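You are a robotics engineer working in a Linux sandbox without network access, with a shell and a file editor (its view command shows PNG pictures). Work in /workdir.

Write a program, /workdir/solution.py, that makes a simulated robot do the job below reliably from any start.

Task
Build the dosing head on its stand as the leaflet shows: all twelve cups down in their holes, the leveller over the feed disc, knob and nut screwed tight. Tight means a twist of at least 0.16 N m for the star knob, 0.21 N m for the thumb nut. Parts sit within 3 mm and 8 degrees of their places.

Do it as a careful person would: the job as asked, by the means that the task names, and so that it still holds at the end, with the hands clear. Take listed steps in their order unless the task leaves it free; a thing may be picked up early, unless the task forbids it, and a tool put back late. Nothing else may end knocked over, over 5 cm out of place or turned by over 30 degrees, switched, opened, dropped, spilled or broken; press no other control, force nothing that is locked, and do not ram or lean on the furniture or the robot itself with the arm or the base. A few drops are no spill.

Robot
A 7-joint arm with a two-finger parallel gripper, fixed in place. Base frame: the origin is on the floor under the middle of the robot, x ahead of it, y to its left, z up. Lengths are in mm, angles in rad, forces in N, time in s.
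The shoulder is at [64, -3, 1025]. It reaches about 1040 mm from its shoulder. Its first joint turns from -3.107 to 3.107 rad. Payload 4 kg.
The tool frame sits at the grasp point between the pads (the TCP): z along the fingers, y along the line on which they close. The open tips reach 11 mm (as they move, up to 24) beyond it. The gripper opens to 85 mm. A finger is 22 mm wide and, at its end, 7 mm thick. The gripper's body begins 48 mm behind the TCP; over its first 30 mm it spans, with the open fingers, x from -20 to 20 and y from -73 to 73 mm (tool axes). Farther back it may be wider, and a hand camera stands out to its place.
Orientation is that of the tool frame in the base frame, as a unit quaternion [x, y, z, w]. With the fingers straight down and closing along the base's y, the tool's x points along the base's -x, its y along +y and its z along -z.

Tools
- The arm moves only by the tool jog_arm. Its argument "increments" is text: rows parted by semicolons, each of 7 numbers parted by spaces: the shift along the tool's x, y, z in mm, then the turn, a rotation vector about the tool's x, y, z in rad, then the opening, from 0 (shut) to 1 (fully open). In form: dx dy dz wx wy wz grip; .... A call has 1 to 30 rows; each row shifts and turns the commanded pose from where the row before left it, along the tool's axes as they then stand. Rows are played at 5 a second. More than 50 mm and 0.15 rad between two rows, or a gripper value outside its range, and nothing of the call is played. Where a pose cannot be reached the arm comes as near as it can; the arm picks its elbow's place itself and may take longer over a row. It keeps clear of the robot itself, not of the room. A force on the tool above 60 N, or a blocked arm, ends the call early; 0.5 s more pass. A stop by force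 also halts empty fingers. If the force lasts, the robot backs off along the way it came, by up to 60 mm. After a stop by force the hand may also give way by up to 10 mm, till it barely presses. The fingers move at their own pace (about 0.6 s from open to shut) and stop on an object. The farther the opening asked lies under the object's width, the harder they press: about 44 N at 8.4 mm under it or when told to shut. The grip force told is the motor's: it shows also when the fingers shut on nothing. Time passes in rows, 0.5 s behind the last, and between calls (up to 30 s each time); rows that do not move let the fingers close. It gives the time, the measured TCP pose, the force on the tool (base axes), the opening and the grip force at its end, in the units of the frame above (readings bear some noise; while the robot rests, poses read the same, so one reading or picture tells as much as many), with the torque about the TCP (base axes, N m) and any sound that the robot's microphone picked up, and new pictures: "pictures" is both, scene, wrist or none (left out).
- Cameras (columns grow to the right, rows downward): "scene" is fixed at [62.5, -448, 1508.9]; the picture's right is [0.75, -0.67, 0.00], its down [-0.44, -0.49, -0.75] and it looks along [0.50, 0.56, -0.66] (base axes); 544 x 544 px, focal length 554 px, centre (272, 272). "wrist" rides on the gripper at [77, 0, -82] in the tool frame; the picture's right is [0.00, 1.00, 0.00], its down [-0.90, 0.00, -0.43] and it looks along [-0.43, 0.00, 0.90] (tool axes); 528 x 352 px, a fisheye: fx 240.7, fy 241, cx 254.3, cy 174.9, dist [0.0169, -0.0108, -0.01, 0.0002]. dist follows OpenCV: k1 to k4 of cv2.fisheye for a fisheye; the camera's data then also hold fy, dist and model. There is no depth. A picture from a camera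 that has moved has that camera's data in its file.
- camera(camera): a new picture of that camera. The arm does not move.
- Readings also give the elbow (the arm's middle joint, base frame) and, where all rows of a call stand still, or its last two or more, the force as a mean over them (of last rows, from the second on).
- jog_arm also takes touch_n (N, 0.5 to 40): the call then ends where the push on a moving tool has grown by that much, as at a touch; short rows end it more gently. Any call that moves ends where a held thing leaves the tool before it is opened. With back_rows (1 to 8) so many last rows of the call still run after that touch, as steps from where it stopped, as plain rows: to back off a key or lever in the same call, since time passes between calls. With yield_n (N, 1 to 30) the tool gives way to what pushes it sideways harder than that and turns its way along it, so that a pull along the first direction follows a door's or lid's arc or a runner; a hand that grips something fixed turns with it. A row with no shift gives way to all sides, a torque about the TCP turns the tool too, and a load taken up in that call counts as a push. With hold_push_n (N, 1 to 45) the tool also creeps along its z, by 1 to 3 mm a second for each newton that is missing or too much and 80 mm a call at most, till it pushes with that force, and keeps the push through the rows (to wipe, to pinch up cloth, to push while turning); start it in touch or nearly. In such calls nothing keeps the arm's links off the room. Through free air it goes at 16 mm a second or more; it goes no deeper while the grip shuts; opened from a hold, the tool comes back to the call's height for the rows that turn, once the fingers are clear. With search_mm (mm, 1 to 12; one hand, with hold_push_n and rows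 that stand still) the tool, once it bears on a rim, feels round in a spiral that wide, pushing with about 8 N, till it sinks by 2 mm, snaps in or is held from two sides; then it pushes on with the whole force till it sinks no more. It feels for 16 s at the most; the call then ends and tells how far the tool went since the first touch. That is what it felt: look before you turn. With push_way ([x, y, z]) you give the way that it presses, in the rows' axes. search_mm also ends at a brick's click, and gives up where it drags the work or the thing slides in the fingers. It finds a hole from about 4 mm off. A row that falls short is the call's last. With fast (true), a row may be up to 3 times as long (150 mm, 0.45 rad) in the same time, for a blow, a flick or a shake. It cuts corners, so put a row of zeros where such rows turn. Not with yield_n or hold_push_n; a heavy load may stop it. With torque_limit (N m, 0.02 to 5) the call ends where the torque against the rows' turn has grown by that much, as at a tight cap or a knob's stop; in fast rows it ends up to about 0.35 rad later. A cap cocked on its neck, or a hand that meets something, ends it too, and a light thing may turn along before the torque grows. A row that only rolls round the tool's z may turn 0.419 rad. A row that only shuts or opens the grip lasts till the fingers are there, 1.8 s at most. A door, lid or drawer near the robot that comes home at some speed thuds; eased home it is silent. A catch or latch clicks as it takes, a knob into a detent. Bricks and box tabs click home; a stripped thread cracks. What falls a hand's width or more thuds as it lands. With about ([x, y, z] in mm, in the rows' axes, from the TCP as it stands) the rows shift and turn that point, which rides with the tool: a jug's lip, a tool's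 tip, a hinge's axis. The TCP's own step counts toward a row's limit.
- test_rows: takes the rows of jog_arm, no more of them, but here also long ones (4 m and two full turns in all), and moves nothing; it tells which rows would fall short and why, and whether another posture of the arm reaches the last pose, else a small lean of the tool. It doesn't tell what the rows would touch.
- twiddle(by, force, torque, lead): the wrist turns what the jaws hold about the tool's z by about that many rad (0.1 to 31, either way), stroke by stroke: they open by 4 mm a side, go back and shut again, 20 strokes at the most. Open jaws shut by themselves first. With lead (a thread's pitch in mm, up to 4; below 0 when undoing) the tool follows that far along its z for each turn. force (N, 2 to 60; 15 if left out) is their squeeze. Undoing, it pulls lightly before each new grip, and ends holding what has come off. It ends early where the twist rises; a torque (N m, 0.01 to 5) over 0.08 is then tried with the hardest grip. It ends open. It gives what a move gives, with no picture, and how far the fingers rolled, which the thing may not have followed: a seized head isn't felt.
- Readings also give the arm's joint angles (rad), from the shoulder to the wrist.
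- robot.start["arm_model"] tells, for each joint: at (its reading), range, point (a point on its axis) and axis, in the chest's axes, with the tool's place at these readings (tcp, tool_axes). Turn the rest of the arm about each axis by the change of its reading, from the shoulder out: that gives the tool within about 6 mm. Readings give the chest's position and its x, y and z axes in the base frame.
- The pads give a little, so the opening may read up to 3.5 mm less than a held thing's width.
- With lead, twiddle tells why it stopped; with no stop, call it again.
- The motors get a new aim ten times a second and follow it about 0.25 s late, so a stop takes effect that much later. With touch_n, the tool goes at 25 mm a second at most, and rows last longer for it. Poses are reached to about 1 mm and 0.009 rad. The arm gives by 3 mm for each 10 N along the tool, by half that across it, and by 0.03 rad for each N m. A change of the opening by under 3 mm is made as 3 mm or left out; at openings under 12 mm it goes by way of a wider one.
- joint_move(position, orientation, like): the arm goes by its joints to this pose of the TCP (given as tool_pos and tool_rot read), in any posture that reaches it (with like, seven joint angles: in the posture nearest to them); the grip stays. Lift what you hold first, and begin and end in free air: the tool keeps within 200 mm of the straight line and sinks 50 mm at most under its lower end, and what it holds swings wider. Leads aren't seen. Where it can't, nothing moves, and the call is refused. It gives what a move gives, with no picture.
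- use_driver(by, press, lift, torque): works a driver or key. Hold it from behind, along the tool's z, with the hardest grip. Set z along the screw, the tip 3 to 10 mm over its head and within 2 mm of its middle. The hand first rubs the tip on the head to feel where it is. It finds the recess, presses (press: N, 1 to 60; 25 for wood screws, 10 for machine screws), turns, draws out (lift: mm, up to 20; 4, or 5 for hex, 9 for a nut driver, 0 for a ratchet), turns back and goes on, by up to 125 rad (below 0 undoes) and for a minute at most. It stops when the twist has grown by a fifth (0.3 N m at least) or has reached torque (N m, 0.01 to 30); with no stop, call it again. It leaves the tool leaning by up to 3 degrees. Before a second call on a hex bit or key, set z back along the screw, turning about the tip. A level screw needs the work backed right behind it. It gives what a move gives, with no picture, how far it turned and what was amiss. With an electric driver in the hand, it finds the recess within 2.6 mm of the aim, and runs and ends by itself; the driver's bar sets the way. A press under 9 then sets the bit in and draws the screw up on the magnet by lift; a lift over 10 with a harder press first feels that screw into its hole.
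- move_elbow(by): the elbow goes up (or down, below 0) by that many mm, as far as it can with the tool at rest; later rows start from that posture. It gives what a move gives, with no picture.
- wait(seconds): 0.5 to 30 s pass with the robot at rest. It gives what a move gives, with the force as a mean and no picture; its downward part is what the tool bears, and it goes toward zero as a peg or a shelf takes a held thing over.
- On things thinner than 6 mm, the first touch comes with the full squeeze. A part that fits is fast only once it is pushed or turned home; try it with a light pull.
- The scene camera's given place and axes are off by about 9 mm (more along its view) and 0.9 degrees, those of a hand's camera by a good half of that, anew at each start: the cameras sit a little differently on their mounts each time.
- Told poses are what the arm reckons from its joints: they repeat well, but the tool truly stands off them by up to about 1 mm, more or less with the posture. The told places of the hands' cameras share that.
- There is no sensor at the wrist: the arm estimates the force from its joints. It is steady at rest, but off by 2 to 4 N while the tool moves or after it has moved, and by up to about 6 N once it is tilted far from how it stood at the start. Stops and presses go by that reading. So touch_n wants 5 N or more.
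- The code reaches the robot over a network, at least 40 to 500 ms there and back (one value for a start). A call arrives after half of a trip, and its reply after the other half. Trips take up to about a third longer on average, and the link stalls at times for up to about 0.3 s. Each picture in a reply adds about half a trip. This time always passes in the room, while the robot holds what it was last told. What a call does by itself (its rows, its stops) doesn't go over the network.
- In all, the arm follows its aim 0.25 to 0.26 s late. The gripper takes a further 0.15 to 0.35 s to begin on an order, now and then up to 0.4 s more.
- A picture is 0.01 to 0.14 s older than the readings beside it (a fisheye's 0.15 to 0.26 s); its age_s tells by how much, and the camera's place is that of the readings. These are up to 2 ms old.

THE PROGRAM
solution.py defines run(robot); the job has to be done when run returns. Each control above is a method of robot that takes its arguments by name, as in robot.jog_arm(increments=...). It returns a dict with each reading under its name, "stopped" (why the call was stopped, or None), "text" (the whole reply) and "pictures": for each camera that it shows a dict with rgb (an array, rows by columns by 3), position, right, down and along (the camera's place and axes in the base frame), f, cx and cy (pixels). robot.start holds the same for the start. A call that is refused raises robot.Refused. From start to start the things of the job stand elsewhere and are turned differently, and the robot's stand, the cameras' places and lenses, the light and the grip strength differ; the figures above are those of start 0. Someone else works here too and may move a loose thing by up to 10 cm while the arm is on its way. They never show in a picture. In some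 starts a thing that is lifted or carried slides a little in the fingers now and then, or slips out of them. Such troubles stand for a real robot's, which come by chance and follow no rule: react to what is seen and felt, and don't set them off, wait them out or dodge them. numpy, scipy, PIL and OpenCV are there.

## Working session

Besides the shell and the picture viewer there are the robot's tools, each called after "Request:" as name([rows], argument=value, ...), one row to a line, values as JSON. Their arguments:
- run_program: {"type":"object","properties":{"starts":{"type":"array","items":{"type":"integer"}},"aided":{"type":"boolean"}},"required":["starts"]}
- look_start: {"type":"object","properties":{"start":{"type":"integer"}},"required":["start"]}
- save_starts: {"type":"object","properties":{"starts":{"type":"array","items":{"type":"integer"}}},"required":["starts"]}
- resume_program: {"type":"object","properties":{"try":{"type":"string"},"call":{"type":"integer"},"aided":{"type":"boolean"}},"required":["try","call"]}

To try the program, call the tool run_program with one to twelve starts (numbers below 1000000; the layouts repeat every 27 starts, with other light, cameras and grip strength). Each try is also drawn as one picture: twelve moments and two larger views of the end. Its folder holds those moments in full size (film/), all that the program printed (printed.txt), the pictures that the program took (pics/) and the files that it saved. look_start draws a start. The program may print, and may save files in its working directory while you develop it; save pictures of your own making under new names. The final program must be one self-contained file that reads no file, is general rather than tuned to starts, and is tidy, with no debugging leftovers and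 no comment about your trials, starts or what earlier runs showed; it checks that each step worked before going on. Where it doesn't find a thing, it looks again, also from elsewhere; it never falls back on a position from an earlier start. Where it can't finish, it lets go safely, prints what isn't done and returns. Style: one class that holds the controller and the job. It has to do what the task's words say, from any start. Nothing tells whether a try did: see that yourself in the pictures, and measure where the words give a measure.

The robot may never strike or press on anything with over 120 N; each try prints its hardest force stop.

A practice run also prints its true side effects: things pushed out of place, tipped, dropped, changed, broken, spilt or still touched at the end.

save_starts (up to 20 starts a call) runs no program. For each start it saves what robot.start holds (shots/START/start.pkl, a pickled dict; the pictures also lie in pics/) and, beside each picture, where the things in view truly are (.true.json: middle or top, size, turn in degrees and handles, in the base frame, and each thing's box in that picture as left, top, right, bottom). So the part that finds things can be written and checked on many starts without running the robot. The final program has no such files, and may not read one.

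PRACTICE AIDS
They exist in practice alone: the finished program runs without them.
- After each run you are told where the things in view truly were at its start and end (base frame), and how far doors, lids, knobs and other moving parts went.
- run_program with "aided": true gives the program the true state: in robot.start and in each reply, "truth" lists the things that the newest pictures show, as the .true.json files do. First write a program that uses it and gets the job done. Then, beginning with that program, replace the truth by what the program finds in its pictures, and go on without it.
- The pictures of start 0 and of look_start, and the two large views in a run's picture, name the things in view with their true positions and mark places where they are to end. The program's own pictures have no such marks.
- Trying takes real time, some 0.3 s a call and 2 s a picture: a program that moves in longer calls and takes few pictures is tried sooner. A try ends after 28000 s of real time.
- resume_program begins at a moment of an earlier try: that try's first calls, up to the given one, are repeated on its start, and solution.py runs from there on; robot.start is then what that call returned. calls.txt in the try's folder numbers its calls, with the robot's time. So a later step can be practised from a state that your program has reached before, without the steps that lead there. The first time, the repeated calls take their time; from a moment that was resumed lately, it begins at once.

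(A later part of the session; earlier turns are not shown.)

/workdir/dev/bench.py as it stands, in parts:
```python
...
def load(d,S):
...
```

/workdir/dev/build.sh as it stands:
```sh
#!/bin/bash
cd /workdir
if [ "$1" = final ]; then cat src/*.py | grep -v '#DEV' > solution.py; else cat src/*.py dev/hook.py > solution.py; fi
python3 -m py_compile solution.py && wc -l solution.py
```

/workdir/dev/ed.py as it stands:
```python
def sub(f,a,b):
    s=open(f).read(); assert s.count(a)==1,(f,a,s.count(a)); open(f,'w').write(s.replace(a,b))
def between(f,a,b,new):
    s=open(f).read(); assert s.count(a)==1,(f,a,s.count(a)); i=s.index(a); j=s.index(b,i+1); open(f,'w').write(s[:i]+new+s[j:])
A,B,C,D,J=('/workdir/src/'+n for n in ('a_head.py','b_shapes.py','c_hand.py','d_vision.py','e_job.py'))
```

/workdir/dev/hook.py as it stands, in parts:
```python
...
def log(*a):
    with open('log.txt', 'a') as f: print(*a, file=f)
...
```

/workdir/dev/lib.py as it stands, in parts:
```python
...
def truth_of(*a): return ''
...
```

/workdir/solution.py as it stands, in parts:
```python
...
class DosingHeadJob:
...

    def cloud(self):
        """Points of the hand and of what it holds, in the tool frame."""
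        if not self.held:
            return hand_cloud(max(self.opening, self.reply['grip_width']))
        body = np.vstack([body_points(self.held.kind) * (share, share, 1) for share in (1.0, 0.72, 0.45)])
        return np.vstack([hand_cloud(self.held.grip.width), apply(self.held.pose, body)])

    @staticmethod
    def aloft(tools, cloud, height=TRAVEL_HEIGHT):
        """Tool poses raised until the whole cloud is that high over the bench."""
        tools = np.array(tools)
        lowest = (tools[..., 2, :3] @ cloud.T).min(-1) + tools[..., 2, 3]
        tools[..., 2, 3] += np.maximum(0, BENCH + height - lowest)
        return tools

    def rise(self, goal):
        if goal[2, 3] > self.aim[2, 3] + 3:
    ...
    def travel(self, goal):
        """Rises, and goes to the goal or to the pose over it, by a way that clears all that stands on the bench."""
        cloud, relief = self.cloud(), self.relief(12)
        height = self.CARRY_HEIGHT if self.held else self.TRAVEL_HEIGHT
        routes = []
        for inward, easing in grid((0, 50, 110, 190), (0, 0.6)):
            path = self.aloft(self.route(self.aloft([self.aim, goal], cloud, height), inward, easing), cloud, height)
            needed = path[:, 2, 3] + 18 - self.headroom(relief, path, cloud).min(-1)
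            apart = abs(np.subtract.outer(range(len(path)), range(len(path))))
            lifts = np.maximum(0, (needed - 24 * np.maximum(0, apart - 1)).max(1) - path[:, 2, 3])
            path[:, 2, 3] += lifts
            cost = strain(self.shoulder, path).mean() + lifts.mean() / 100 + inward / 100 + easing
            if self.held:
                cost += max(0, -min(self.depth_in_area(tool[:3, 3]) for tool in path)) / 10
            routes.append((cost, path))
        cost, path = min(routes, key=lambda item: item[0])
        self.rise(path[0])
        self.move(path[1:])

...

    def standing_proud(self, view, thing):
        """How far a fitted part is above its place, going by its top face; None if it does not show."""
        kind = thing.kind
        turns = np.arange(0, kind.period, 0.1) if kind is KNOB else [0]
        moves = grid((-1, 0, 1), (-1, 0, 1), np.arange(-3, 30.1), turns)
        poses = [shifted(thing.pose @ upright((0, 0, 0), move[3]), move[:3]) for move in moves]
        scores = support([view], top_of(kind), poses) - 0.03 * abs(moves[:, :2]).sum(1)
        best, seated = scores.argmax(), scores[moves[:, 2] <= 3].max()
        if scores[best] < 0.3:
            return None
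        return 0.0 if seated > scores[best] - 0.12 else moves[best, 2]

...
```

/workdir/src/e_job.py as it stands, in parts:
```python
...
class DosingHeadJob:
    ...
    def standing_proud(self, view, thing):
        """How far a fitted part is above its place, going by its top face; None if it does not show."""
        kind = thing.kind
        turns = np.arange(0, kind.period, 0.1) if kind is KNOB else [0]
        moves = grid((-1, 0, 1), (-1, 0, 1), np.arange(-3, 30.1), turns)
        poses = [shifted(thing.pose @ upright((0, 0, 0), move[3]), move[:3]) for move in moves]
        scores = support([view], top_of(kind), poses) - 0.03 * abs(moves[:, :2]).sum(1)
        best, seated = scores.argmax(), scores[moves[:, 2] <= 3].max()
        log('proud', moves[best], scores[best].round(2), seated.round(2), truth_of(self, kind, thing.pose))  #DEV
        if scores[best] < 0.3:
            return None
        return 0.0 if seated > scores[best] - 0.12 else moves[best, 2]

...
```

```bash
cd /workdir && cat > /tmp/e.py <<'E'
exec(open('/workdir/dev/ed.py').read())
sub(J,"""        cost, path = min(routes, key=lambda item: item[0])
        if self.held: log('route', round(cost, 1), (path - self.aim)[:, 2, 3].round())  #DEV
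""","""        path = min(routes, key=lambda item: item[0])[1]
""")
sub(J,"    def standing_proud(self, view, thing):","    @staticmethod\n    def standing_proud(view, thing):")
sub(J,"seated.round(2), truth_of(self, kind, thing.pose))","seated.round(2))")
s=open(J).read().replace('trial','offered'); open(J,'w').write(s)
s=open(C).read(); open(C,'w').write('\n'+s)
s=open(D).read(); print(repr(s[:5]),repr(open(C).read()[-30:]))
E
python3 /tmp/e.py; dev/build.sh final; grep -n -B3 "^# -----" solution.py | cut -c1-40 | tr '\n' '|'; echo; grep -n "offered" solution.py; awk 'length>120' solution.py; cp solution.py v/solution_041_final.py; cp -r src v/src_041; md5sum solution.py
```

```text
'\n# --' '          + 0.2 * roll ** 2)\n\n'
1806 solution.py
21-POST_OFFSET = 97.0      # from the sp|22-|23-|24:# -----------------------------------|--|67-    return np.array(list(itertools.pr|68-|69-|70:# -----------------------------------|--|387-            for x, inner, outer, top|388-|389-|390:# ----------------------------------|--|471-            + 0.2 * roll ** 2)|472-|473-|474:# ----------------------------------|--|875-    return steep and sample(view.cle|876-|877-|878:# ----------------------------------|
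1654:            offered = upright(home[:3, 3] + (x, y, 0), yaw_of(home) + turn)
1655:            start = self.tool_for(offered, height)
1657:            self.follow([self.tool_for(offered, max(height - 9, above))], touch_n=7)
1659:                return offered
61d38ddfed62ff64d1250a891add9683  solution.py
```

Request:
run_program(starts=[240,241,242,5401,17336,48092,90271,123457,300017,555555,777001,999998])

```text
start 240: the program ran to its end; ended at 1322 s after 535 calls; force stops 0; side effects: none; picture: runs/041_start240/film.png
truly, at the start (base frame, mm): thrust bush middle [416.0, 581.0, 748.0], turned 112.0 degrees; cup disc middle [496.0, 459.0, 753.0], turned 116.0 degrees; wide cup middle [373.0, 664.0, 754.0], turned 17.0 degrees; wide cup middle [274.0, 417.0, 754.0], turned 108.0 degrees; wide cup middle [464.0, 297.0, 754.0], turned 145.0 degrees; wide cup middle [327.0, 353.0, 754.0], turned 20.0 degrees; wide cup middle [165.0, 598.0, 754.0], turned 112.0 degrees; wide cup middle [226.0, 470.0, 754.0], turned 161.0 degrees; dose spacer middle [378.0, 263.0, 746.0], turned -101.0 degrees; feed disc middle [761.0, 179.0, 752.0], turned -136.0 degrees; narrow cup middle [862.0, 3.0, 763.0], turned 173.0 degrees; narrow cup middle [499.0, 118.0, 763.0], turned 152.0 degrees; narrow cup middle [788.0, 15.0, 763.0], turned -19.0 degrees; narrow cup middle [704.0, -46.0, 763.0], turned 64.0 degrees; narrow cup middle [535.0, 264.0, 763.0], turned -179.0 degrees; narrow cup middle [632.0, 119.0, 763.0], turned -81.0 degrees
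truly, at the end (base frame, mm): cup disc middle [605.0, 336.0, 787.0], turned 75.0 degrees; wide cup middle [568.0, 300.0, 773.0], turned -27.0 degrees; wide cup middle [618.0, 286.0, 773.0], turned 98.0 degrees; feed disc middle [605.0, 336.0, 824.0], turned -105.0 degrees; narrow cup middle [655.0, 324.0, 799.0], turned 178.0 degrees; narrow cup middle [618.0, 287.0, 799.0], turned -172.0 degrees; narrow cup middle [641.0, 374.0, 799.0], turned 3.0 degrees; narrow cup middle [569.0, 299.0, 799.0], turned 135.0 degrees; narrow cup middle [591.0, 386.0, 799.0], turned -141.0 degrees; narrow cup middle [554.0, 350.0, 799.0], turned -64.0 degrees; post sleeve middle [673.0, 267.0, 811.0], turned -147.0 degrees; leaf leveller middle [654.0, 287.0, 835.0], turned -45.0 degrees; star knob middle [604.0, 336.0, 848.0], turned 105.0 degrees; thumb nut middle [673.0, 268.0, 854.0], turned -27.0 degrees
The dosing head is built.

start 241: the program ran to its end; ended at 1285 s after 507 calls; force stops 0; side effects: none; picture: runs/041_start241/film.png
truly, at the start (base frame, mm): thrust bush middle [495.0, 92.0, 748.0], turned -22.0 degrees; cup disc middle [635.0, 492.0, 753.0], turned -93.0 degrees; wide cup middle [676.0, 612.0, 754.0], turned 3.0 degrees; wide cup middle [486.0, 581.0, 754.0], turned -64.0 degrees; wide cup middle [408.0, 665.0, 754.0], turned 73.0 degrees; wide cup middle [456.0, 365.0, 754.0], turned 40.0 degrees; wide cup middle [500.0, 490.0, 754.0], turned 95.0 degrees; wide cup middle [564.0, 676.0, 754.0], turned -119.0 degrees; dose spacer middle [388.0, 414.0, 746.0], turned -147.0 degrees; feed disc middle [649.0, 30.0, 752.0], turned -108.0 degrees; narrow cup middle [513.0, -76.0, 763.0], turned 88.0 degrees; narrow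 cup middle [396.0, 151.0, 763.0], turned -126.0 degrees; narrow cup middle [418.0, 212.0, 763.0], turned 117.0 degrees; narrow cup middle [523.0, 270.0, 763.0], turned -105.0 degrees; narrow cup middle [446.0, -113.0, 763.0], turned -149.0 degrees; narrow cup middle [434.0, -39.0, 763.0], turned -42.0 degrees
truly, at the end (base frame, mm): cup disc middle [615.0, 260.0, 787.0], turned -90.0 degrees; wide cup middle [590.0, 305.0, 773.0], turned -97.0 degrees; wide cup middle [589.0, 215.0, 773.0], turned 134.0 degrees; wide cup middle [563.0, 260.0, 773.0], turned 172.0 degrees; feed disc middle [615.0, 260.0, 824.0], turned -90.0 degrees; narrow cup middle [589.0, 214.0, 799.0], turned 69.0 degrees; narrow cup middle [590.0, 304.0, 799.0], turned 173.0 degrees; narrow cup middle [563.0, 260.0, 799.0], turned 102.0 degrees; narrow cup middle [641.0, 215.0, 799.0], turned -149.0 degrees; narrow cup middle [641.0, 305.0, 799.0], turned -106.0 degrees; narrow cup middle [667.0, 260.0, 799.0], turned -22.0 degrees; post sleeve middle [615.0, 163.0, 811.0], turned 98.0 degrees; leaf leveller middle [615.0, 190.0, 835.0], turned -90.0 degrees; star knob middle [615.0, 260.0, 848.0], turned 62.0 degrees; thumb nut middle [615.0, 163.0, 854.0], turned 151.0 degrees
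The dosing head is built.

start 242: the program ran to its end; ended at 1288 s after 497 calls; force stops 0; side effects: none; picture: runs/041_start242/film.png
truly, at the start (base frame, mm): thrust bush middle [398.0, 242.0, 748.0], turned -109.0 degrees; cup disc middle [571.0, 505.0, 753.0], turned -21.0 degrees; wide cup middle [639.0, 653.0, 754.0], turned 71.0 degrees; wide cup middle [403.0, 540.0, 754.0], turned -86.0 degrees; wide cup middle [487.0, 650.0, 754.0], turned 175.0 degrees; wide cup middle [472.0, 227.0, 754.0], turned 110.0 degrees; wide cup middle [382.0, 475.0, 754.0], turned 47.0 degrees; wide cup middle [400.0, 366.0, 754.0], turned -60.0 degrees; dose spacer middle [512.0, 19.0, 746.0], turned -178.0 degrees; feed disc middle [666.0, -9.0, 752.0], turned -90.0 degrees; narrow cup middle [413.0, 137.0, 763.0], turned 156.0 degrees; narrow cup middle [456.0, 13.0, 763.0], turned 0.0 degrees; narrow cup middle [397.0, -198.0, 763.0], turned 80.0 degrees; narrow cup middle [428.0, -139.0, 763.0], turned 32.0 degrees; narrow cup middle [615.0, -212.0, 763.0], turned 34.0 degrees; narrow cup middle [392.0, -49.0, 763.0], turned 161.0 degrees
truly, at the end (base frame, mm): cup disc middle [615.0, 260.0, 787.0], turned -30.0 degrees; wide cup middle [589.0, 304.0, 773.0], turned 13.0 degrees; wide cup middle [563.0, 260.0, 773.0], turned 122.0 degrees; wide cup middle [589.0, 215.0, 773.0], turned 45.0 degrees; feed disc middle [615.0, 260.0, 824.0], turned -90.0 degrees; narrow cup middle [642.0, 215.0, 799.0], turned 172.0 degrees; narrow cup middle [589.0, 214.0, 799.0], turned 37.0 degrees; narrow cup middle [563.0, 260.0, 799.0], turned 134.0 degrees; narrow cup middle [667.0, 259.0, 799.0], turned 57.0 degrees; narrow cup middle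 [641.0, 304.0, 799.0], turned 99.0 degrees; narrow cup middle [589.0, 304.0, 799.0], turned -167.0 degrees; post sleeve middle [615.0, 162.0, 811.0], turned 32.0 degrees; leaf leveller middle [615.0, 190.0, 835.0], turned -91.0 degrees; star knob middle [615.0, 260.0, 848.0], turned -119.0 degrees; thumb nut middle [615.0, 163.0, 854.0], turned 141.0 degrees
The dosing head is built.

start 5401: the program ran to its end; ended at 1149 s after 508 calls; force stops 0; side effects: none; picture: runs/041_start5401/film.png
truly, at the start (base frame, mm): thrust bush middle [374.0, 365.0, 748.0], turned 171.0 degrees; cup disc middle [608.0, 515.0, 753.0], turned 51.0 degrees; wide cup middle [330.0, 521.0, 754.0], turned 117.0 degrees; wide cup middle [395.0, 299.0, 754.0], turned 62.0 degrees; wide cup middle [317.0, 592.0, 754.0], turned -7.0 degrees; wide cup middle [698.0, 296.0, 754.0], turned -129.0 degrees; wide cup middle [479.0, 660.0, 754.0], turned 159.0 degrees; wide cup middle [405.0, 672.0, 754.0], turned 62.0 degrees; dose spacer middle [318.0, 10.0, 746.0], turned -33.0 degrees; feed disc middle [556.0, -9.0, 752.0], turned -65.0 degrees; narrow cup middle [440.0, 192.0, 763.0], turned 55.0 degrees; narrow cup middle [421.0, 37.0, 763.0], turned -78.0 degrees; narrow cup middle [384.0, -88.0, 763.0], turned 5.0 degrees; narrow cup middle [744.0, -185.0, 763.0], turned 39.0 degrees; narrow cup middle [376.0, 115.0, 763.0], turned -90.0 degrees; narrow cup middle [574.0, -171.0, 763.0], turned -42.0 degrees
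truly, at the end (base frame, mm): cup disc middle [565.0, 260.0, 787.0], turned 30.0 degrees; wide cup middle [591.0, 305.0, 773.0], turned 55.0 degrees; wide cup middle [539.0, 215.0, 773.0], turned -9.0 degrees; wide cup middle [538.0, 305.0, 773.0], turned 22.0 degrees; wide cup middle [513.0, 259.0, 773.0], turned 13.0 degrees; feed disc middle [565.0, 260.0, 824.0], turned -30.0 degrees; narrow cup middle [617.0, 260.0, 799.0], turned 37.0 degrees; narrow cup middle [513.0, 259.0, 799.0], turned -73.0 degrees; narrow cup middle [539.0, 306.0, 799.0], turned 151.0 degrees; narrow cup middle [591.0, 305.0, 799.0], turned 114.0 degrees; narrow cup middle [591.0, 215.0, 799.0], turned -127.0 degrees; narrow cup middle [539.0, 215.0, 799.0], turned -44.0 degrees; post sleeve middle [565.0, 163.0, 811.0], turned -54.0 degrees; leaf leveller middle [565.0, 190.0, 835.0], turned -90.0 degrees; star knob middle [565.0, 260.0, 848.0], turned 120.0 degrees; thumb nut middle [565.0, 163.0, 854.0], turned 47.0 degrees
The dosing head is built.

start 17336: the program ran to its end; ended at 1209 s after 502 calls; force stops 0; side effects: none; picture: runs/041_start17336/film.png
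truly, at the start (base frame, mm): thrust bush middle [532.0, 419.0, 748.0], turned 146.0 degrees; cup disc middle [720.0, 415.0, 753.0], turned 88.0 degrees; wide cup middle [557.0, 169.0, 754.0], turned -27.0 degrees; wide cup middle [597.0, 352.0, 754.0], turned 116.0 degrees; wide cup middle [458.0, 502.0, 754.0], turned -150.0 degrees; wide cup middle [568.0, 498.0, 754.0], turned -170.0 degrees; wide cup middle [524.0, 574.0, 754.0], turned 41.0 degrees; wide cup middle [433.0, 604.0, 754.0], turned -87.0 degrees; dose spacer middle [519.0, 252.0, 746.0], turned 40.0 degrees; feed disc middle [704.0, 3.0, 752.0], turned -9.0 degrees; narrow cup middle [493.0, -84.0, 763.0], turned 177.0 degrees; narrow cup middle [504.0, -167.0, 763.0], turned -124.0 degrees; narrow cup middle [432.0, -82.0, 763.0], turned -120.0 degrees; narrow cup middle [594.0, -167.0, 763.0], turned 141.0 degrees; narrow cup middle [553.0, -105.0, 763.0], turned -120.0 degrees; narrow cup middle [493.0, 113.0, 763.0], turned 153.0 degrees
truly, at the end (base frame, mm): cup disc middle [665.0, 210.0, 787.0], turned 89.0 degrees; wide cup middle [638.0, 165.0, 773.0], turned -158.0 degrees; wide cup middle [613.0, 210.0, 773.0], turned -39.0 degrees; feed disc middle [665.0, 210.0, 824.0], turned 29.0 degrees; narrow cup middle [692.0, 255.0, 799.0], turned -143.0 degrees; narrow cup middle [691.0, 165.0, 799.0], turned -130.0 degrees; narrow cup middle [717.0, 209.0, 799.0], turned -179.0 degrees; narrow cup middle [638.0, 166.0, 799.0], turned -178.0 degrees; narrow cup middle [613.0, 210.0, 799.0], turned -83.0 degrees; narrow cup middle [640.0, 255.0, 799.0], turned 115.0 degrees; post sleeve middle [665.0, 113.0, 811.0], turned 79.0 degrees; leaf leveller middle [665.0, 140.0, 835.0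], turned -90.0 degrees; star knob middle [665.0, 210.0, 848.0], turned 61.0 degrees; thumb nut middle [665.0, 113.0, 854.0], turned 76.0 degrees
The dosing head is built.

start 48092: the program ran to its end; ended at 1781 s after 712 calls; force stops 0; side effects: none; picture: runs/041_start48092/film.png
truly, at the start (base frame, mm): thrust bush middle [387.0, 231.0, 748.0], turned 121.0 degrees; cup disc middle [584.0, 408.0, 753.0], turned -70.0 degrees; wide cup middle [438.0, 675.0, 754.0], turned 83.0 degrees; wide cup middle [446.0, 476.0, 754.0], turned -41.0 degrees; wide cup middle [564.0, 562.0, 754.0], turned -17.0 degrees; wide cup middle [397.0, 403.0, 754.0], turned 25.0 degrees; wide cup middle [465.0, 582.0, 754.0], turned -175.0 degrees; wide cup middle [440.0, 309.0, 754.0], turned -154.0 degrees; dose spacer middle [375.0, 97.0, 746.0], turned -126.0 degrees; feed disc middle [649.0, -23.0, 752.0], turned -105.0 degrees; narrow cup middle [360.0, -189.0, 763.0], turned 55.0 degrees; narrow cup middle [464.0, 52.0, 763.0], turned 65.0 degrees; narrow cup middle [446.0, -168.0, 763.0], turned -81.0 degrees; narrow cup middle [504.0, 155.0, 763.0], turned 150.0 degrees; narrow cup middle [498.0, -95.0, 763.0], turned -9.0 degrees; narrow cup middle [414.0, -12.0, 763.0], turned 127.0 degrees
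truly, at the end (base frame, mm): cup disc middle [615.0, 210.0, 787.0], turned -90.0 degrees; wide cup middle [562.0, 210.0, 773.0], turned -12.0 degrees; wide cup middle [588.0, 165.0, 773.0], turned 6.0 degrees; wide cup middle [590.0, 254.0, 773.0], turned -134.0 degrees; wide cup middle [641.0, 254.0, 773.0], turned 90.0 degrees; feed disc middle [615.0, 210.0, 824.0], turned -90.0 degrees; narrow cup middle [641.0, 254.0, 799.0], turned 68.0 degrees; narrow cup middle [589.0, 254.0, 799.0], turned 24.0 degrees; narrow cup middle [667.0, 210.0, 799.0], turned -26.0 degrees; narrow cup middle [589.0, 164.0, 799.0], turned 132.0 degrees; narrow cup middle [562.0, 210.0, 799.0], turned 40.0 degrees; narrow cup middle [642.0, 164.0, 799.0], turned 138.0 degrees; post sleeve middle [615.0, 113.0, 811.0], turned -43.0 degrees; leaf leveller middle [615.0, 140.0, 835.0], turned -91.0 degrees; star knob middle [615.0, 210.0, 848.0], turned 119.0 degrees; thumb nut middle [615.0, 113.0, 854.0], turned 149.0 degrees
Setback: the wide cup slipped out of the fingers.
Setback: the wide cup slipped out of the fingers.
Setback: the wide cup slipped out of the fingers.
The dosing head is built.

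start 90271: the program ran to its end; ended at 1328 s after 525 calls; force stops 0; side effects: none; picture: runs/041_start90271/film.png
truly, at the start (base frame, mm): thrust bush middle [700.0, 393.0, 748.0], turned -118.0 degrees; cup disc middle [684.0, 565.0, 753.0], turned 167.0 degrees; wide cup middle [545.0, 479.0, 754.0], turned 81.0 degrees; wide cup middle [447.0, 474.0, 754.0], turned 175.0 degrees; wide cup middle [433.0, 553.0, 754.0], turned 112.0 degrees; wide cup middle [437.0, 660.0, 754.0], turned -173.0 degrees; wide cup middle [542.0, 660.0, 754.0], turned 4.0 degrees; wide cup middle [547.0, 376.0, 754.0], turned -35.0 degrees; dose spacer middle [475.0, 419.0, 746.0], turned -11.0 degrees; feed disc middle [683.0, 12.0, 752.0], turned -83.0 degrees; narrow cup middle [462.0, 241.0, 763.0], turned -140.0 degrees; narrow cup middle [524.0, 88.0, 763.0], turned 166.0 degrees; narrow cup middle [614.0, -132.0, 763.0], turned 100.0 degrees; narrow cup middle [540.0, -63.0, 763.0], turned 72.0 degrees; narrow cup middle [523.0, -217.0, 763.0], turned -126.0 degrees; narrow cup middle [571.0, 202.0, 763.0], turned -27.0 degrees
truly, at the end (base frame, mm): cup disc middle [665.0, 260.0, 787.0], turned 90.0 degrees; wide cup middle [639.0, 215.0, 773.0], turned 109.0 degrees; wide cup middle [638.0, 304.0, 773.0], turned 90.0 degrees; wide cup middle [613.0, 260.0, 773.0], turned -62.0 degrees; wide cup middle [691.0, 305.0, 773.0], turned -88.0 degrees; feed disc middle [665.0, 260.0, 824.0], turned -89.0 degrees; narrow cup middle [690.0, 305.0, 799.0], turned -57.0 degrees; narrow cup middle [691.0, 215.0, 799.0], turned 142.0 degrees; narrow cup middle [640.0, 215.0, 799.0], turned 136.0 degrees; narrow cup middle [638.0, 305.0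, 799.0], turned 54.0 degrees; narrow cup middle [613.0, 259.0, 799.0], turned -85.0 degrees; narrow cup middle [717.0, 260.0, 799.0], turned -83.0 degrees; post sleeve middle [666.0, 163.0, 811.0], turned 146.0 degrees; leaf leveller middle [665.0, 190.0, 835.0], turned -91.0 degrees; star knob middle [665.0, 260.0, 848.0], turned 1.0 degrees; thumb nut middle [665.0, 163.0, 854.0], turned 66.0 degrees
Setback: the dose spacer slipped out of the fingers.
The dosing head is built.

start 123457: the program ran to its end; ended at 1343 s after 609 calls; force stops 0; side effects: none; picture: runs/041_start123457/film.png
truly, at the start (base frame, mm): thrust bush middle [454.0, 421.0, 748.0], turned 141.0 degrees; cup disc middle [673.0, 354.0, 753.0], turned -82.0 degrees; wide cup middle [443.0, 134.0, 754.0], turned -90.0 degrees; wide cup middle [529.0, 451.0, 754.0], turned -90.0 degrees; wide cup middle [629.0, 588.0, 754.0], turned 160.0 degrees; wide cup middle [782.0, 158.0, 754.0], turned 178.0 degrees; wide cup middle [548.0, 328.0, 754.0], turned -86.0 degrees; wide cup middle [731.0, 496.0, 754.0], turned -101.0 degrees; dose spacer middle [454.0, 212.0, 746.0], turned 60.0 degrees; feed disc middle [652.0, -78.0, 752.0], turned 173.0 degrees; narrow cup middle [680.0, -210.0, 763.0], turned -64.0 degrees; narrow cup middle [440.0, -203.0, 763.0], turned 159.0 degrees; narrow cup middle [521.0, -179.0, 763.0], turned 165.0 degrees; narrow cup middle [492.0, -73.0, 763.0], turned 104.0 degrees; narrow cup middle [698.0, -307.0, 763.0], turned -112.0 degrees; narrow cup middle [521.0, 39.0, 763.0], turned -124.0 degrees
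truly, at the end (base frame, mm): cup disc middle [665.0, 160.0, 787.0], turned -91.0 degrees; wide cup middle [690.0, 115.0, 773.0], turned -165.0 degrees; wide cup middle [638.0, 116.0, 773.0], turned 1.0 degrees; wide cup middle [613.0, 161.0, 773.0], turned -165.0 degrees; feed disc middle [665.0, 160.0, 824.0], turned -151.0 degrees; narrow cup middle [639.0, 116.0, 799.0], turned 7.0 degrees; narrow cup middle [717.0, 160.0, 799.0], turned -135.0 degrees; narrow cup middle [690.0, 115.0, 799.0], turned 159.0 degrees; narrow cup middle [692.0, 205.0, 799.0], turned 128.0 degrees; narrow cup middle [613.0, 161.0, 799.0], turned -48.0 degrees; narrow cup middle [639.0, 206.0, 799.0], turned -155.0 degrees; post sleeve middle [665.0, 63.0, 811.0], turned 169.0 degrees; leaf leveller middle [665.0, 90.0, 835.0], turned -90.0 degrees; star knob middle [665.0, 160.0, 848.0], turned 60.0 degrees; thumb nut middle [665.0, 63.0, 854.0], turned -152.0 degrees
The dosing head is built.

start 300017: the program ran to its end; ended at 1403 s after 517 calls; force stops 0; side effects: none; picture: runs/041_start300017/film.png
truly, at the start (base frame, mm): thrust bush middle [531.0, 15.0, 748.0], turned 162.0 degrees; cup disc middle [791.0, 358.0, 753.0], turned -91.0 degrees; wide cup middle [510.0, 246.0, 754.0], turned -7.0 degrees; wide cup middle [645.0, 565.0, 754.0], turned -69.0 degrees; wide cup middle [551.0, 460.0, 754.0], turned -168.0 degrees; wide cup middle [681.0, 494.0, 754.0], turned -108.0 degrees; wide cup middle [531.0, 381.0, 754.0], turned -93.0 degrees; wide cup middle [419.0, 471.0, 754.0], turned -118.0 degrees; dose spacer middle [449.0, 380.0, 746.0], turned -67.0 degrees; feed disc middle [620.0, -122.0, 752.0], turned -89.0 degrees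; narrow cup middle [556.0, 135.0, 763.0], turned 140.0 degrees; narrow cup middle [463.0, 2.0, 763.0], turned -107.0 degrees; narrow cup middle [475.0, -372.0, 763.0], turned 44.0 degrees; narrow cup middle [482.0, -249.0, 763.0], turned 41.0 degrees; narrow cup middle [499.0, -97.0, 763.0], turned -112.0 degrees; narrow cup middle [638.0, -319.0, 763.0], turned -177.0 degrees
truly, at the end (base frame, mm): cup disc middle [665.0, 110.0, 787.0], turned -30.0 degrees; wide cup middle [639.0, 155.0, 773.0], turned -122.0 degrees; wide cup middle [691.0, 154.0, 773.0], turned -143.0 degrees; wide cup middle [613.0, 110.0, 773.0], turned -167.0 degrees; wide cup middle [639.0, 65.0, 773.0], turned -48.0 degrees; feed disc middle [665.0, 110.0, 824.0], turned -30.0 degrees; narrow cup middle [613.0, 111.0, 799.0], turned -16.0 degrees; narrow cup middle [717.0, 110.0, 799.0], turned -129.0 degrees; narrow cup middle [691.0, 155.0, 799.0], turned 106.0 degrees; narrow cup middle [639.0, 155.0, 799.0], turned 56.0 degrees; narrow cup middle [691.0, 65.0, 799.0], turned -94.0 degrees; narrow cup middle [639.0, 65.0, 799.0], turned -122.0 degrees; post sleeve middle [665.0, 12.0, 811.0], turned 71.0 degrees; leaf leveller middle [665.0, 40.0, 835.0], turned -90.0 degrees; star knob middle [665.0, 110.0, 848.0], turned 119.0 degrees; thumb nut middle [665.0, 13.0, 854.0], turned 74.0 degrees
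The dosing head is built.

start 555555: the program ran to its end; ended at 1262 s after 552 calls; force stops 0; side effects: none; picture: runs/041_start555555/film.png
truly, at the start (base frame, mm): thrust bush middle [411.0, 198.0, 748.0], turned 40.0 degrees; cup disc middle [431.0, 421.0, 753.0], turned -25.0 degrees; wide cup middle [199.0, 472.0, 754.0], turned 58.0 degrees; wide cup middle [211.0, 280.0, 754.0], turned -80.0 degrees; wide cup middle [327.0, 552.0, 754.0], turned 179.0 degrees; wide cup middle [348.0, 297.0, 754.0], turned 66.0 degrees; wide cup middle [495.0, 125.0, 754.0], turned -115.0 degrees; wide cup middle [265.0, 377.0, 754.0], turned -150.0 degrees; dose spacer middle [523.0, 25.0, 746.0], turned -137.0 degrees; feed disc middle [782.0, 132.0, 752.0], turned 26.0 degrees; narrow cup middle [817.0, -16.0, 763.0], turned -55.0 degrees; narrow cup middle [622.0, -104.0, 763.0], turned -1.0 degrees; narrow cup middle [688.0, -44.0, 763.0], turned -43.0 degrees; narrow cup middle [654.0, 59.0, 763.0], turned 80.0 degrees; narrow cup middle [928.0, -22.0, 763.0], turned 70.0 degrees; narrow cup middle [729.0, -115.0, 763.0], turned 161.0 degrees
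truly, at the end (base frame, mm): cup disc middle [604.0, 265.0, 787.0], turned -45.0 degrees; wide cup middle [568.0, 228.0, 773.0], turned -17.0 degrees; wide cup middle [618.0, 214.0, 773.0], turned -161.0 degrees; feed disc middle [605.0, 266.0, 824.0], turned 16.0 degrees; narrow cup middle [654.0, 252.0, 799.0], turned -28.0 degrees; narrow cup middle [618.0, 215.0, 799.0], turned 110.0 degrees; narrow cup middle [568.0, 228.0, 799.0], turned -5.0 degrees; narrow cup middle [554.0, 278.0, 799.0], turned 115.0 degrees; narrow cup middle [591.0, 315.0, 799.0], turned 161.0 degrees; narrow cup middle [640.0, 302.0, 799.0], turned 142.0 degrees; post sleeve middle [673.0, 196.0, 811.0], turned -118.0 degrees; leaf leveller middle [654.0, 216.0, 835.0], turned -46.0 degrees; star knob middle [604.0, 265.0, 848.0], turned 46.0 degrees; thumb nut middle [673.0, 197.0, 854.0], turned 62.0 degrees
The dosing head is built.

start 777001: the program ran to its end; ended at 1522 s after 606 calls; force stops 0; side effects: none; picture: runs/041_start777001/film.png
truly, at the start (base frame, mm): thrust bush middle [523.0, -52.0, 748.0], turned -165.0 degrees; cup disc middle [599.0, 542.0, 753.0], turned -67.0 degrees; wide cup middle [346.0, 312.0, 754.0], turned -98.0 degrees; wide cup middle [412.0, 342.0, 754.0], turned -1.0 degrees; wide cup middle [496.0, 379.0, 754.0], turned -163.0 degrees; wide cup middle [368.0, 544.0, 754.0], turned 130.0 degrees; wide cup middle [742.0, 361.0, 754.0], turned -153.0 degrees; wide cup middle [635.0, 344.0, 754.0], turned 98.0 degrees; dose spacer middle [404.0, 237.0, 746.0], turned -149.0 degrees; feed disc middle [639.0, -64.0, 752.0], turned 95.0 degrees; narrow cup middle [426.0, 122.0, 763.0], turned 173.0 degrees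; narrow cup middle [450.0, -229.0, 763.0], turned -151.0 degrees; narrow cup middle [550.0, -191.0, 763.0], turned 169.0 degrees; narrow cup middle [405.0, 9.0, 763.0], turned -86.0 degrees; narrow cup middle [422.0, -141.0, 763.0], turned 149.0 degrees; narrow cup middle [529.0, -298.0, 763.0], turned 19.0 degrees
truly, at the end (base frame, mm): cup disc middle [615.0, 160.0, 787.0], turned -90.0 degrees; wide cup middle [589.0, 115.0, 773.0], turned -75.0 degrees; wide cup middle [589.0, 205.0, 773.0], turned 133.0 degrees; wide cup middle [563.0, 160.0, 773.0], turned 164.0 degrees; feed disc middle [615.0, 160.0, 824.0], turned 90.0 degrees; narrow cup middle [590.0, 205.0, 799.0], turned 140.0 degrees; narrow cup middle [641.0, 205.0, 799.0], turned -104.0 degrees; narrow cup middle [564.0, 160.0, 799.0], turned -149.0 degrees; narrow cup middle [641.0, 115.0, 799.0], turned -148.0 degrees; narrow cup middle [589.0, 115.0, 799.0], turned 131.0 degrees; narrow cup middle [668.0, 159.0, 799.0], turned 84.0 degrees; post sleeve middle [615.0, 63.0, 811.0], turned 30.0 degrees; leaf leveller middle [615.0, 90.0, 835.0], turned -91.0 degrees; star knob middle [615.0, 160.0, 848.0], turned -119.0 degrees; thumb nut middle [615.0, 63.0, 854.0], turned -59.0 degrees
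Setback: the thumb nut slipped out of the fingers.
The dosing head is built.

start 999998: the program ran to its end; ended at 1054 s after 545 calls; force stops 0; side effects: doser wide cup on the floor; picture: runs/041_start999998/film.png
truly, at the start (base frame, mm): thrust bush middle [398.0, 242.0, 748.0], turned -109.0 degrees; cup disc middle [571.0, 505.0, 753.0], turned -21.0 degrees; wide cup middle [639.0, 653.0, 754.0], turned 71.0 degrees; wide cup middle [403.0, 540.0, 754.0], turned -86.0 degrees; wide cup middle [487.0, 650.0, 754.0], turned 175.0 degrees; wide cup middle [472.0, 227.0, 754.0], turned 110.0 degrees; wide cup middle [382.0, 475.0, 754.0], turned 47.0 degrees; wide cup middle [400.0, 366.0, 754.0], turned -60.0 degrees; dose spacer middle [512.0, 19.0, 746.0], turned -178.0 degrees; feed disc middle [666.0, -9.0, 752.0], turned -90.0 degrees; narrow cup middle [413.0, 137.0, 763.0], turned 156.0 degrees; narrow cup middle [456.0, 13.0, 763.0], turned 0.0 degrees; narrow cup middle [397.0, -198.0, 763.0], turned 80.0 degrees; narrow cup middle [428.0, -139.0, 763.0], turned 32.0 degrees; narrow cup middle [615.0, -212.0, 763.0], turned 34.0 degrees; narrow cup middle [392.0, -49.0, 763.0], turned 161.0 degrees
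truly, at the end (base frame, mm): cup disc middle [615.0, 260.0, 787.0], turned -30.0 degrees; wide cup middle [589.0, 305.0, 773.0], turned 24.0 degrees; wide cup middle [667.0, 260.0, 773.0], turned -139.0 degrees; wide cup middle [564.0, 260.0, 773.0], turned 85.0 degrees; wide cup middle [590.0, 215.0, 773.0], turned 45.0 degrees; wide cup middle [642.0, 305.0, 773.0], turned -113.0 degrees; dose spacer middle [512.0, 19.0, 746.0], turned -178.0 degrees; feed disc middle [666.0, -9.0, 752.0], turned -90.0 degrees; narrow cup middle [413.0, 137.0, 763.0], turned 156.0 degrees; narrow cup middle [456.0, 13.0, 763.0], turned 0.0 degrees; narrow cup middle [397.0, -198.0, 763.0], turned 80.0 degrees; narrow cup middle [428.0, -139.0, 763.0], turned 32.0 degrees; narrow cup middle [615.0, -212.0, 763.0], turned 34.0 degrees; narrow cup middle [392.0, -49.0, 763.0], turned 161.0 degrees; post sleeve middle [344.0, 245.0, 753.0], turned -6.0 degrees; leaf leveller middle [518.0, -206.0, 750.0], turned 89.0 degrees
Setback: the wide cup slipped out of the fingers.
Setback: the wide cup slipped out of the fingers.
Setback: the wide cup slipped out of the fingers.
Setback: the wide cup cannot be gripped where it is.
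Setback: the arm did not arrive (None).
Setback: the wide cup cannot be gripped where it is.
Setback: the arm did not arrive (None).
Setback: the wide cup cannot be gripped where it is.
Setback: the arm did not arrive (None).
Not fitted: wide cup, dose spacer, feed disc, narrow cup, narrow cup, narrow cup, narrow cup, narrow cup, narrow cup, star knob, post sleeve, leveller, thumb nut.
```

```bash
cd /workdir; ls runs/041_start999998 ; ls runs/041_start999998/pics | wc -l; sed -n '100,104p' runs/041_start999998/calls.txt | cut -c1-250; ls runs/041_start999998/pics | sed -n '60,64p'; cat runs/041_start999998/pics/$(ls runs/041_start999998/pics | grep json | sed -n 30p) | tr -d ' \n' | cut -c1-500
```

```text
calls.txt
film
film.png
pics
printed.txt
solution.py
282
100 175.9 s camera
101 176.9 s jog_arm
102 178.4 s jog_arm
103 180.8 s jog_arm
104 182.1 s jog_arm
122_wrist.png
126_wrist.json
126_wrist.png
132_wrist.json
132_wrist.png
{"position":[636.6,650.9,913.3],"right":[0.5005,-0.8657,-0.0003],"down":[-0.8383,-0.4846,-0.25],"along":[0.2163,0.1255,-0.9682],"f":240.7,"cx":254.3,"cy":174.9,"fy":241.0,"dist":[0.0169,-0.0108,-0.01,0.0002],"model":"fisheye","age_s":0.235}
```

View /workdir/runs/041_start999998/film.png

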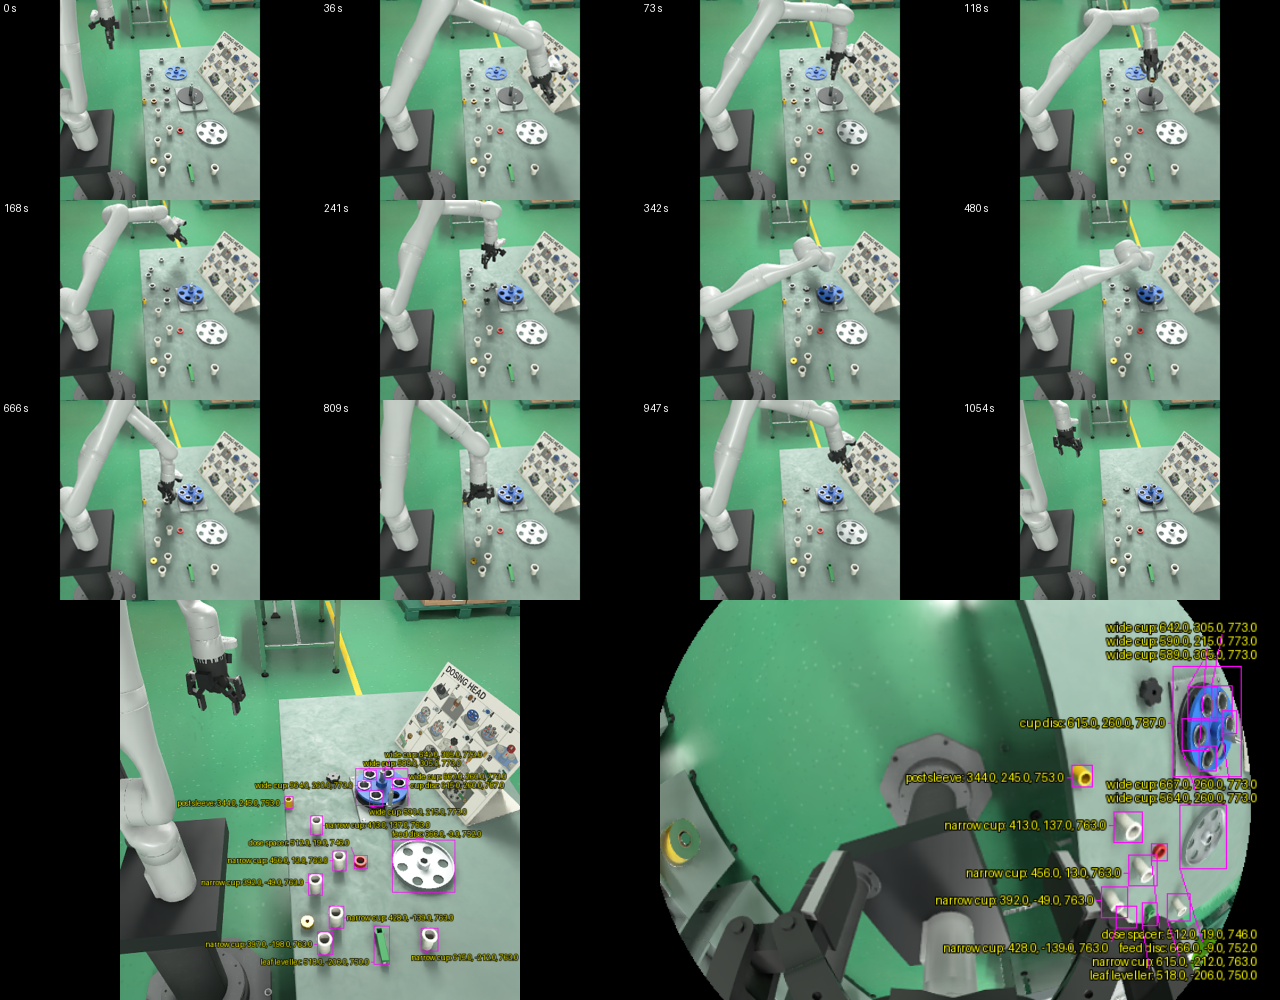

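```bash
cd /workdir && python3 - <<'E'
import glob,json
d='runs/041_start999998'
calls={int(l.split()[0]):l.split() for l in open(d+'/calls.txt') if l[0].isdigit()}
fs=sorted(glob.glob(d+'/pics/*_wrist.json'),key=lambda f:int(f.split('/')[-1].split('_')[0]))
o=[]
for f in fs:
    n=int(f.split('/')[-1].split('_')[0]); j=json.load(open(f))
    if 85<n<420: o.append('%d%s(%d,%d,%d)'%(n,'G'*(calls.get(n,[0]*4)[3]=='jog_arm'),*j['position']))
print(' '.join(o))
E
```

```text
88G(601,371,849) 93(615,539,992) 97(616,539,895) 100(615,538,868) 106G(664,287,994) 114(663,286,937) 119(637,649,1010) 122(636,650,913) 126G(636,650,888) 132(586,306,942) 139G(585,306,935) 144G(509,676,1000) 147G(507,675,906) 151G(507,676,882) 159G(569,421,903) 164G(509,431,912) 170G(568,360,912) 175G(586,404,967) 178G(586,404,894) 181G(588,402,858) 186G(485,491,921) 194(499,461,912) 199(438,465,912) 205G(500,394,897) 209G(442,319,943) 213G(442,319,868) 216G(442,319,825) 222G(530,542,933) 228G(543,611,899) 234(513,600,912) 239(539,579,912) 244G(509,639,999) 247G(509,638,923) 250G(510,637,880) 255(497,483,943) 262G(533,496,891) 268G(473,501,890) 273(540,437,890) 278G(456,565,943) 281(454,564,868) 284G(458,566,826) 289G(523,550,932) 296G(530,630,898) 301G(501,618,912) 307G(528,597,912) 311G(545,628,987) 314(545,628,902) 318G(545,628,878) 323G(608,259,931) 330G(608,257,929) 334G(403,616,975) 338(403,616,883) 341G(404,615,858) 346(734,296,913) 353(733,296,910) 357(384,552,976) 361(382,551,884) 364G(381,551,859) 369G(588,290,913) 376(589,291,910) 380(400,441,975) 384(401,442,883) 387(400,441,859) 392G(702,350,913) 399(701,351,910) 403G(538,265,976) 406G(538,264,883) 410(538,264,859) 417G(611,234,944)
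```

```bash
cd /workdir && python3 - <<'E'
import glob,json,cv2,numpy as np
d='runs/041_start999998'
fs=sorted(glob.glob(d+'/pics/*_wrist.json'),key=lambda f:int(f.split('/')[-1].split('_')[0]))
o=[];ims=[]
for f in fs:
    n=int(f.split('/')[-1].split('_')[0]); j=json.load(open(f))
    if 417<n<500: o.append('%d(%d,%d,%d)'%(n,*j['position']))
    if 425<n and len(ims)<9:
        im=cv2.resize(cv2.imread(f[:-4]+'png'),(396,264),interpolation=cv2.INTER_AREA); cv2.putText(im,str(n),(4,18),0,.6,(0,255,255),2); ims.append(im)
print(' '.join(o))
cv2.imwrite('/tmp/a.png',np.vstack([np.hstack(ims[i:i+3]) for i in (0,3,6)]))
E
```

```text
422(555,263,953) 427(618,201,944) 432(669,260,1020) 435(533,311,1020) 438(613,125,1019) 443(465,162,927) 448(411,191,937) 453(447,105,927) 458(451,128,900) 464(400,160,890) 469(429,72,937) 473(224,419,1060) 476(373,323,1059) 479(473,175,1059) 482(510,0,1059) 486(473,-174,1060) 489(372,-322,1060) 492(609,-417,1070) 495(720,-203,1070) 498(748,33,1070)
```

View /tmp/a.png

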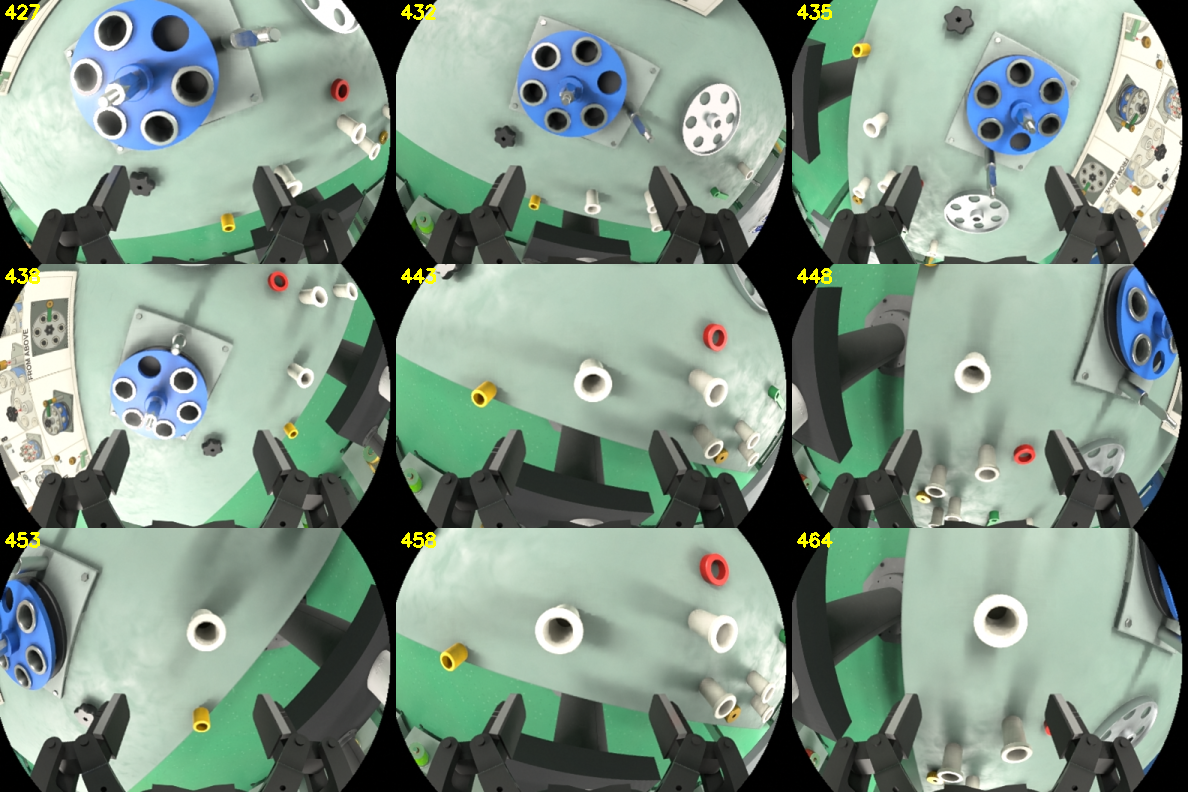

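```bash
cd /workdir && cat dev/off.py | head -30; cat > /tmp/t2.py <<'E'
import glob,re,numpy as np
rows=[]
for d in sorted(glob.glob('runs/03[3589]_start*')):
    drop=None
    for l in open(d+'/log.txt'):
        if l.startswith('STEP'): name=' '.join(l.split()[1:-1]); drop=None
        if l.startswith('DROPPED'): drop=np.array(eval(l[8:])); last=None
        if drop is not None and l.startswith('suspects 24'):
            m=re.match(r"suspects 24 \[\('(.*?)', (\[.*?\]), (\S+),",l); last=m and np.array(eval(m[2]))
        if drop is not None and l.startswith('plan') and last is not None:
            rows.append((name,drop[2],np.linalg.norm((last-drop)[:2]))); drop=None
for n in sorted({r[0] for r in rows}): print(n,' '.join('%d:%d'%r[1:] for r in sorted(rows) if r[0]==n))
E
python3 /tmp/t2.py; python3 - <<'E'
import glob,json
d='/workdir/runs/041_start999998'
fs=sorted(glob.glob(d+'/pics/*_wrist.json'),key=lambda f:int(f.split('/')[-1].split('_')[0]))
print(' '.join('%s(%d,%d,%d)'%(f.split('/')[-1].split('_')[0],*json.load(open(f))['position']) for f in fs if 498<int(f.split('/')[-1].split('_')[0])<530))
E
```

```text
exec(open('/workdir/dev/lib.py').read())
class Fake:
    Refused=Exception
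    def __init__(s,n): s.start=pickle.load(open(f'/workdir/shots/{n}/start.pkl','rb'))
def job_for(n):
    return DosingHeadJob(Fake(n))
cup disc 835:2 835:5 906:57
dose spacer 826:9 827:9 832:96 850:4 897:99
feed disc 889:16 912:104 913:57
leveller 832:23 832:24 836:33 836:80 837:47 838:44 888:78
narrow cup 858:42 858:0 858:60 858:151 858:86 858:73 858:37 858:97 858:147 862:168 863:65 890:86 904:75 904:72 905:159 929:229
post sleeve 836:29 848:67 863:55 870:108 881:81 890:241 898:240 911:54 915:232 916:80
star knob 830:81 842:52 878:173
thrust bush 827:8 828:56 829:36 832:20 875:40 899:160
thumb nut 846:51 860:13 904:69 907:109 908:48 909:182
wide cup 838:26 839:40 839:46 839:68 839:28 839:34 839:91 839:64 840:62 840:46 840:12 840:2 841:319 841:37 844:60 844:69 844:68 845:207 857:74
501(696,268,1070) 504(565,470,1069) 507(372,614,1071) 511(387,825,1002) 516(223,418,1058) 519(372,322,1060) 522(472,175,1060) 525(510,0,1059) 528(473,-173,1060)
```

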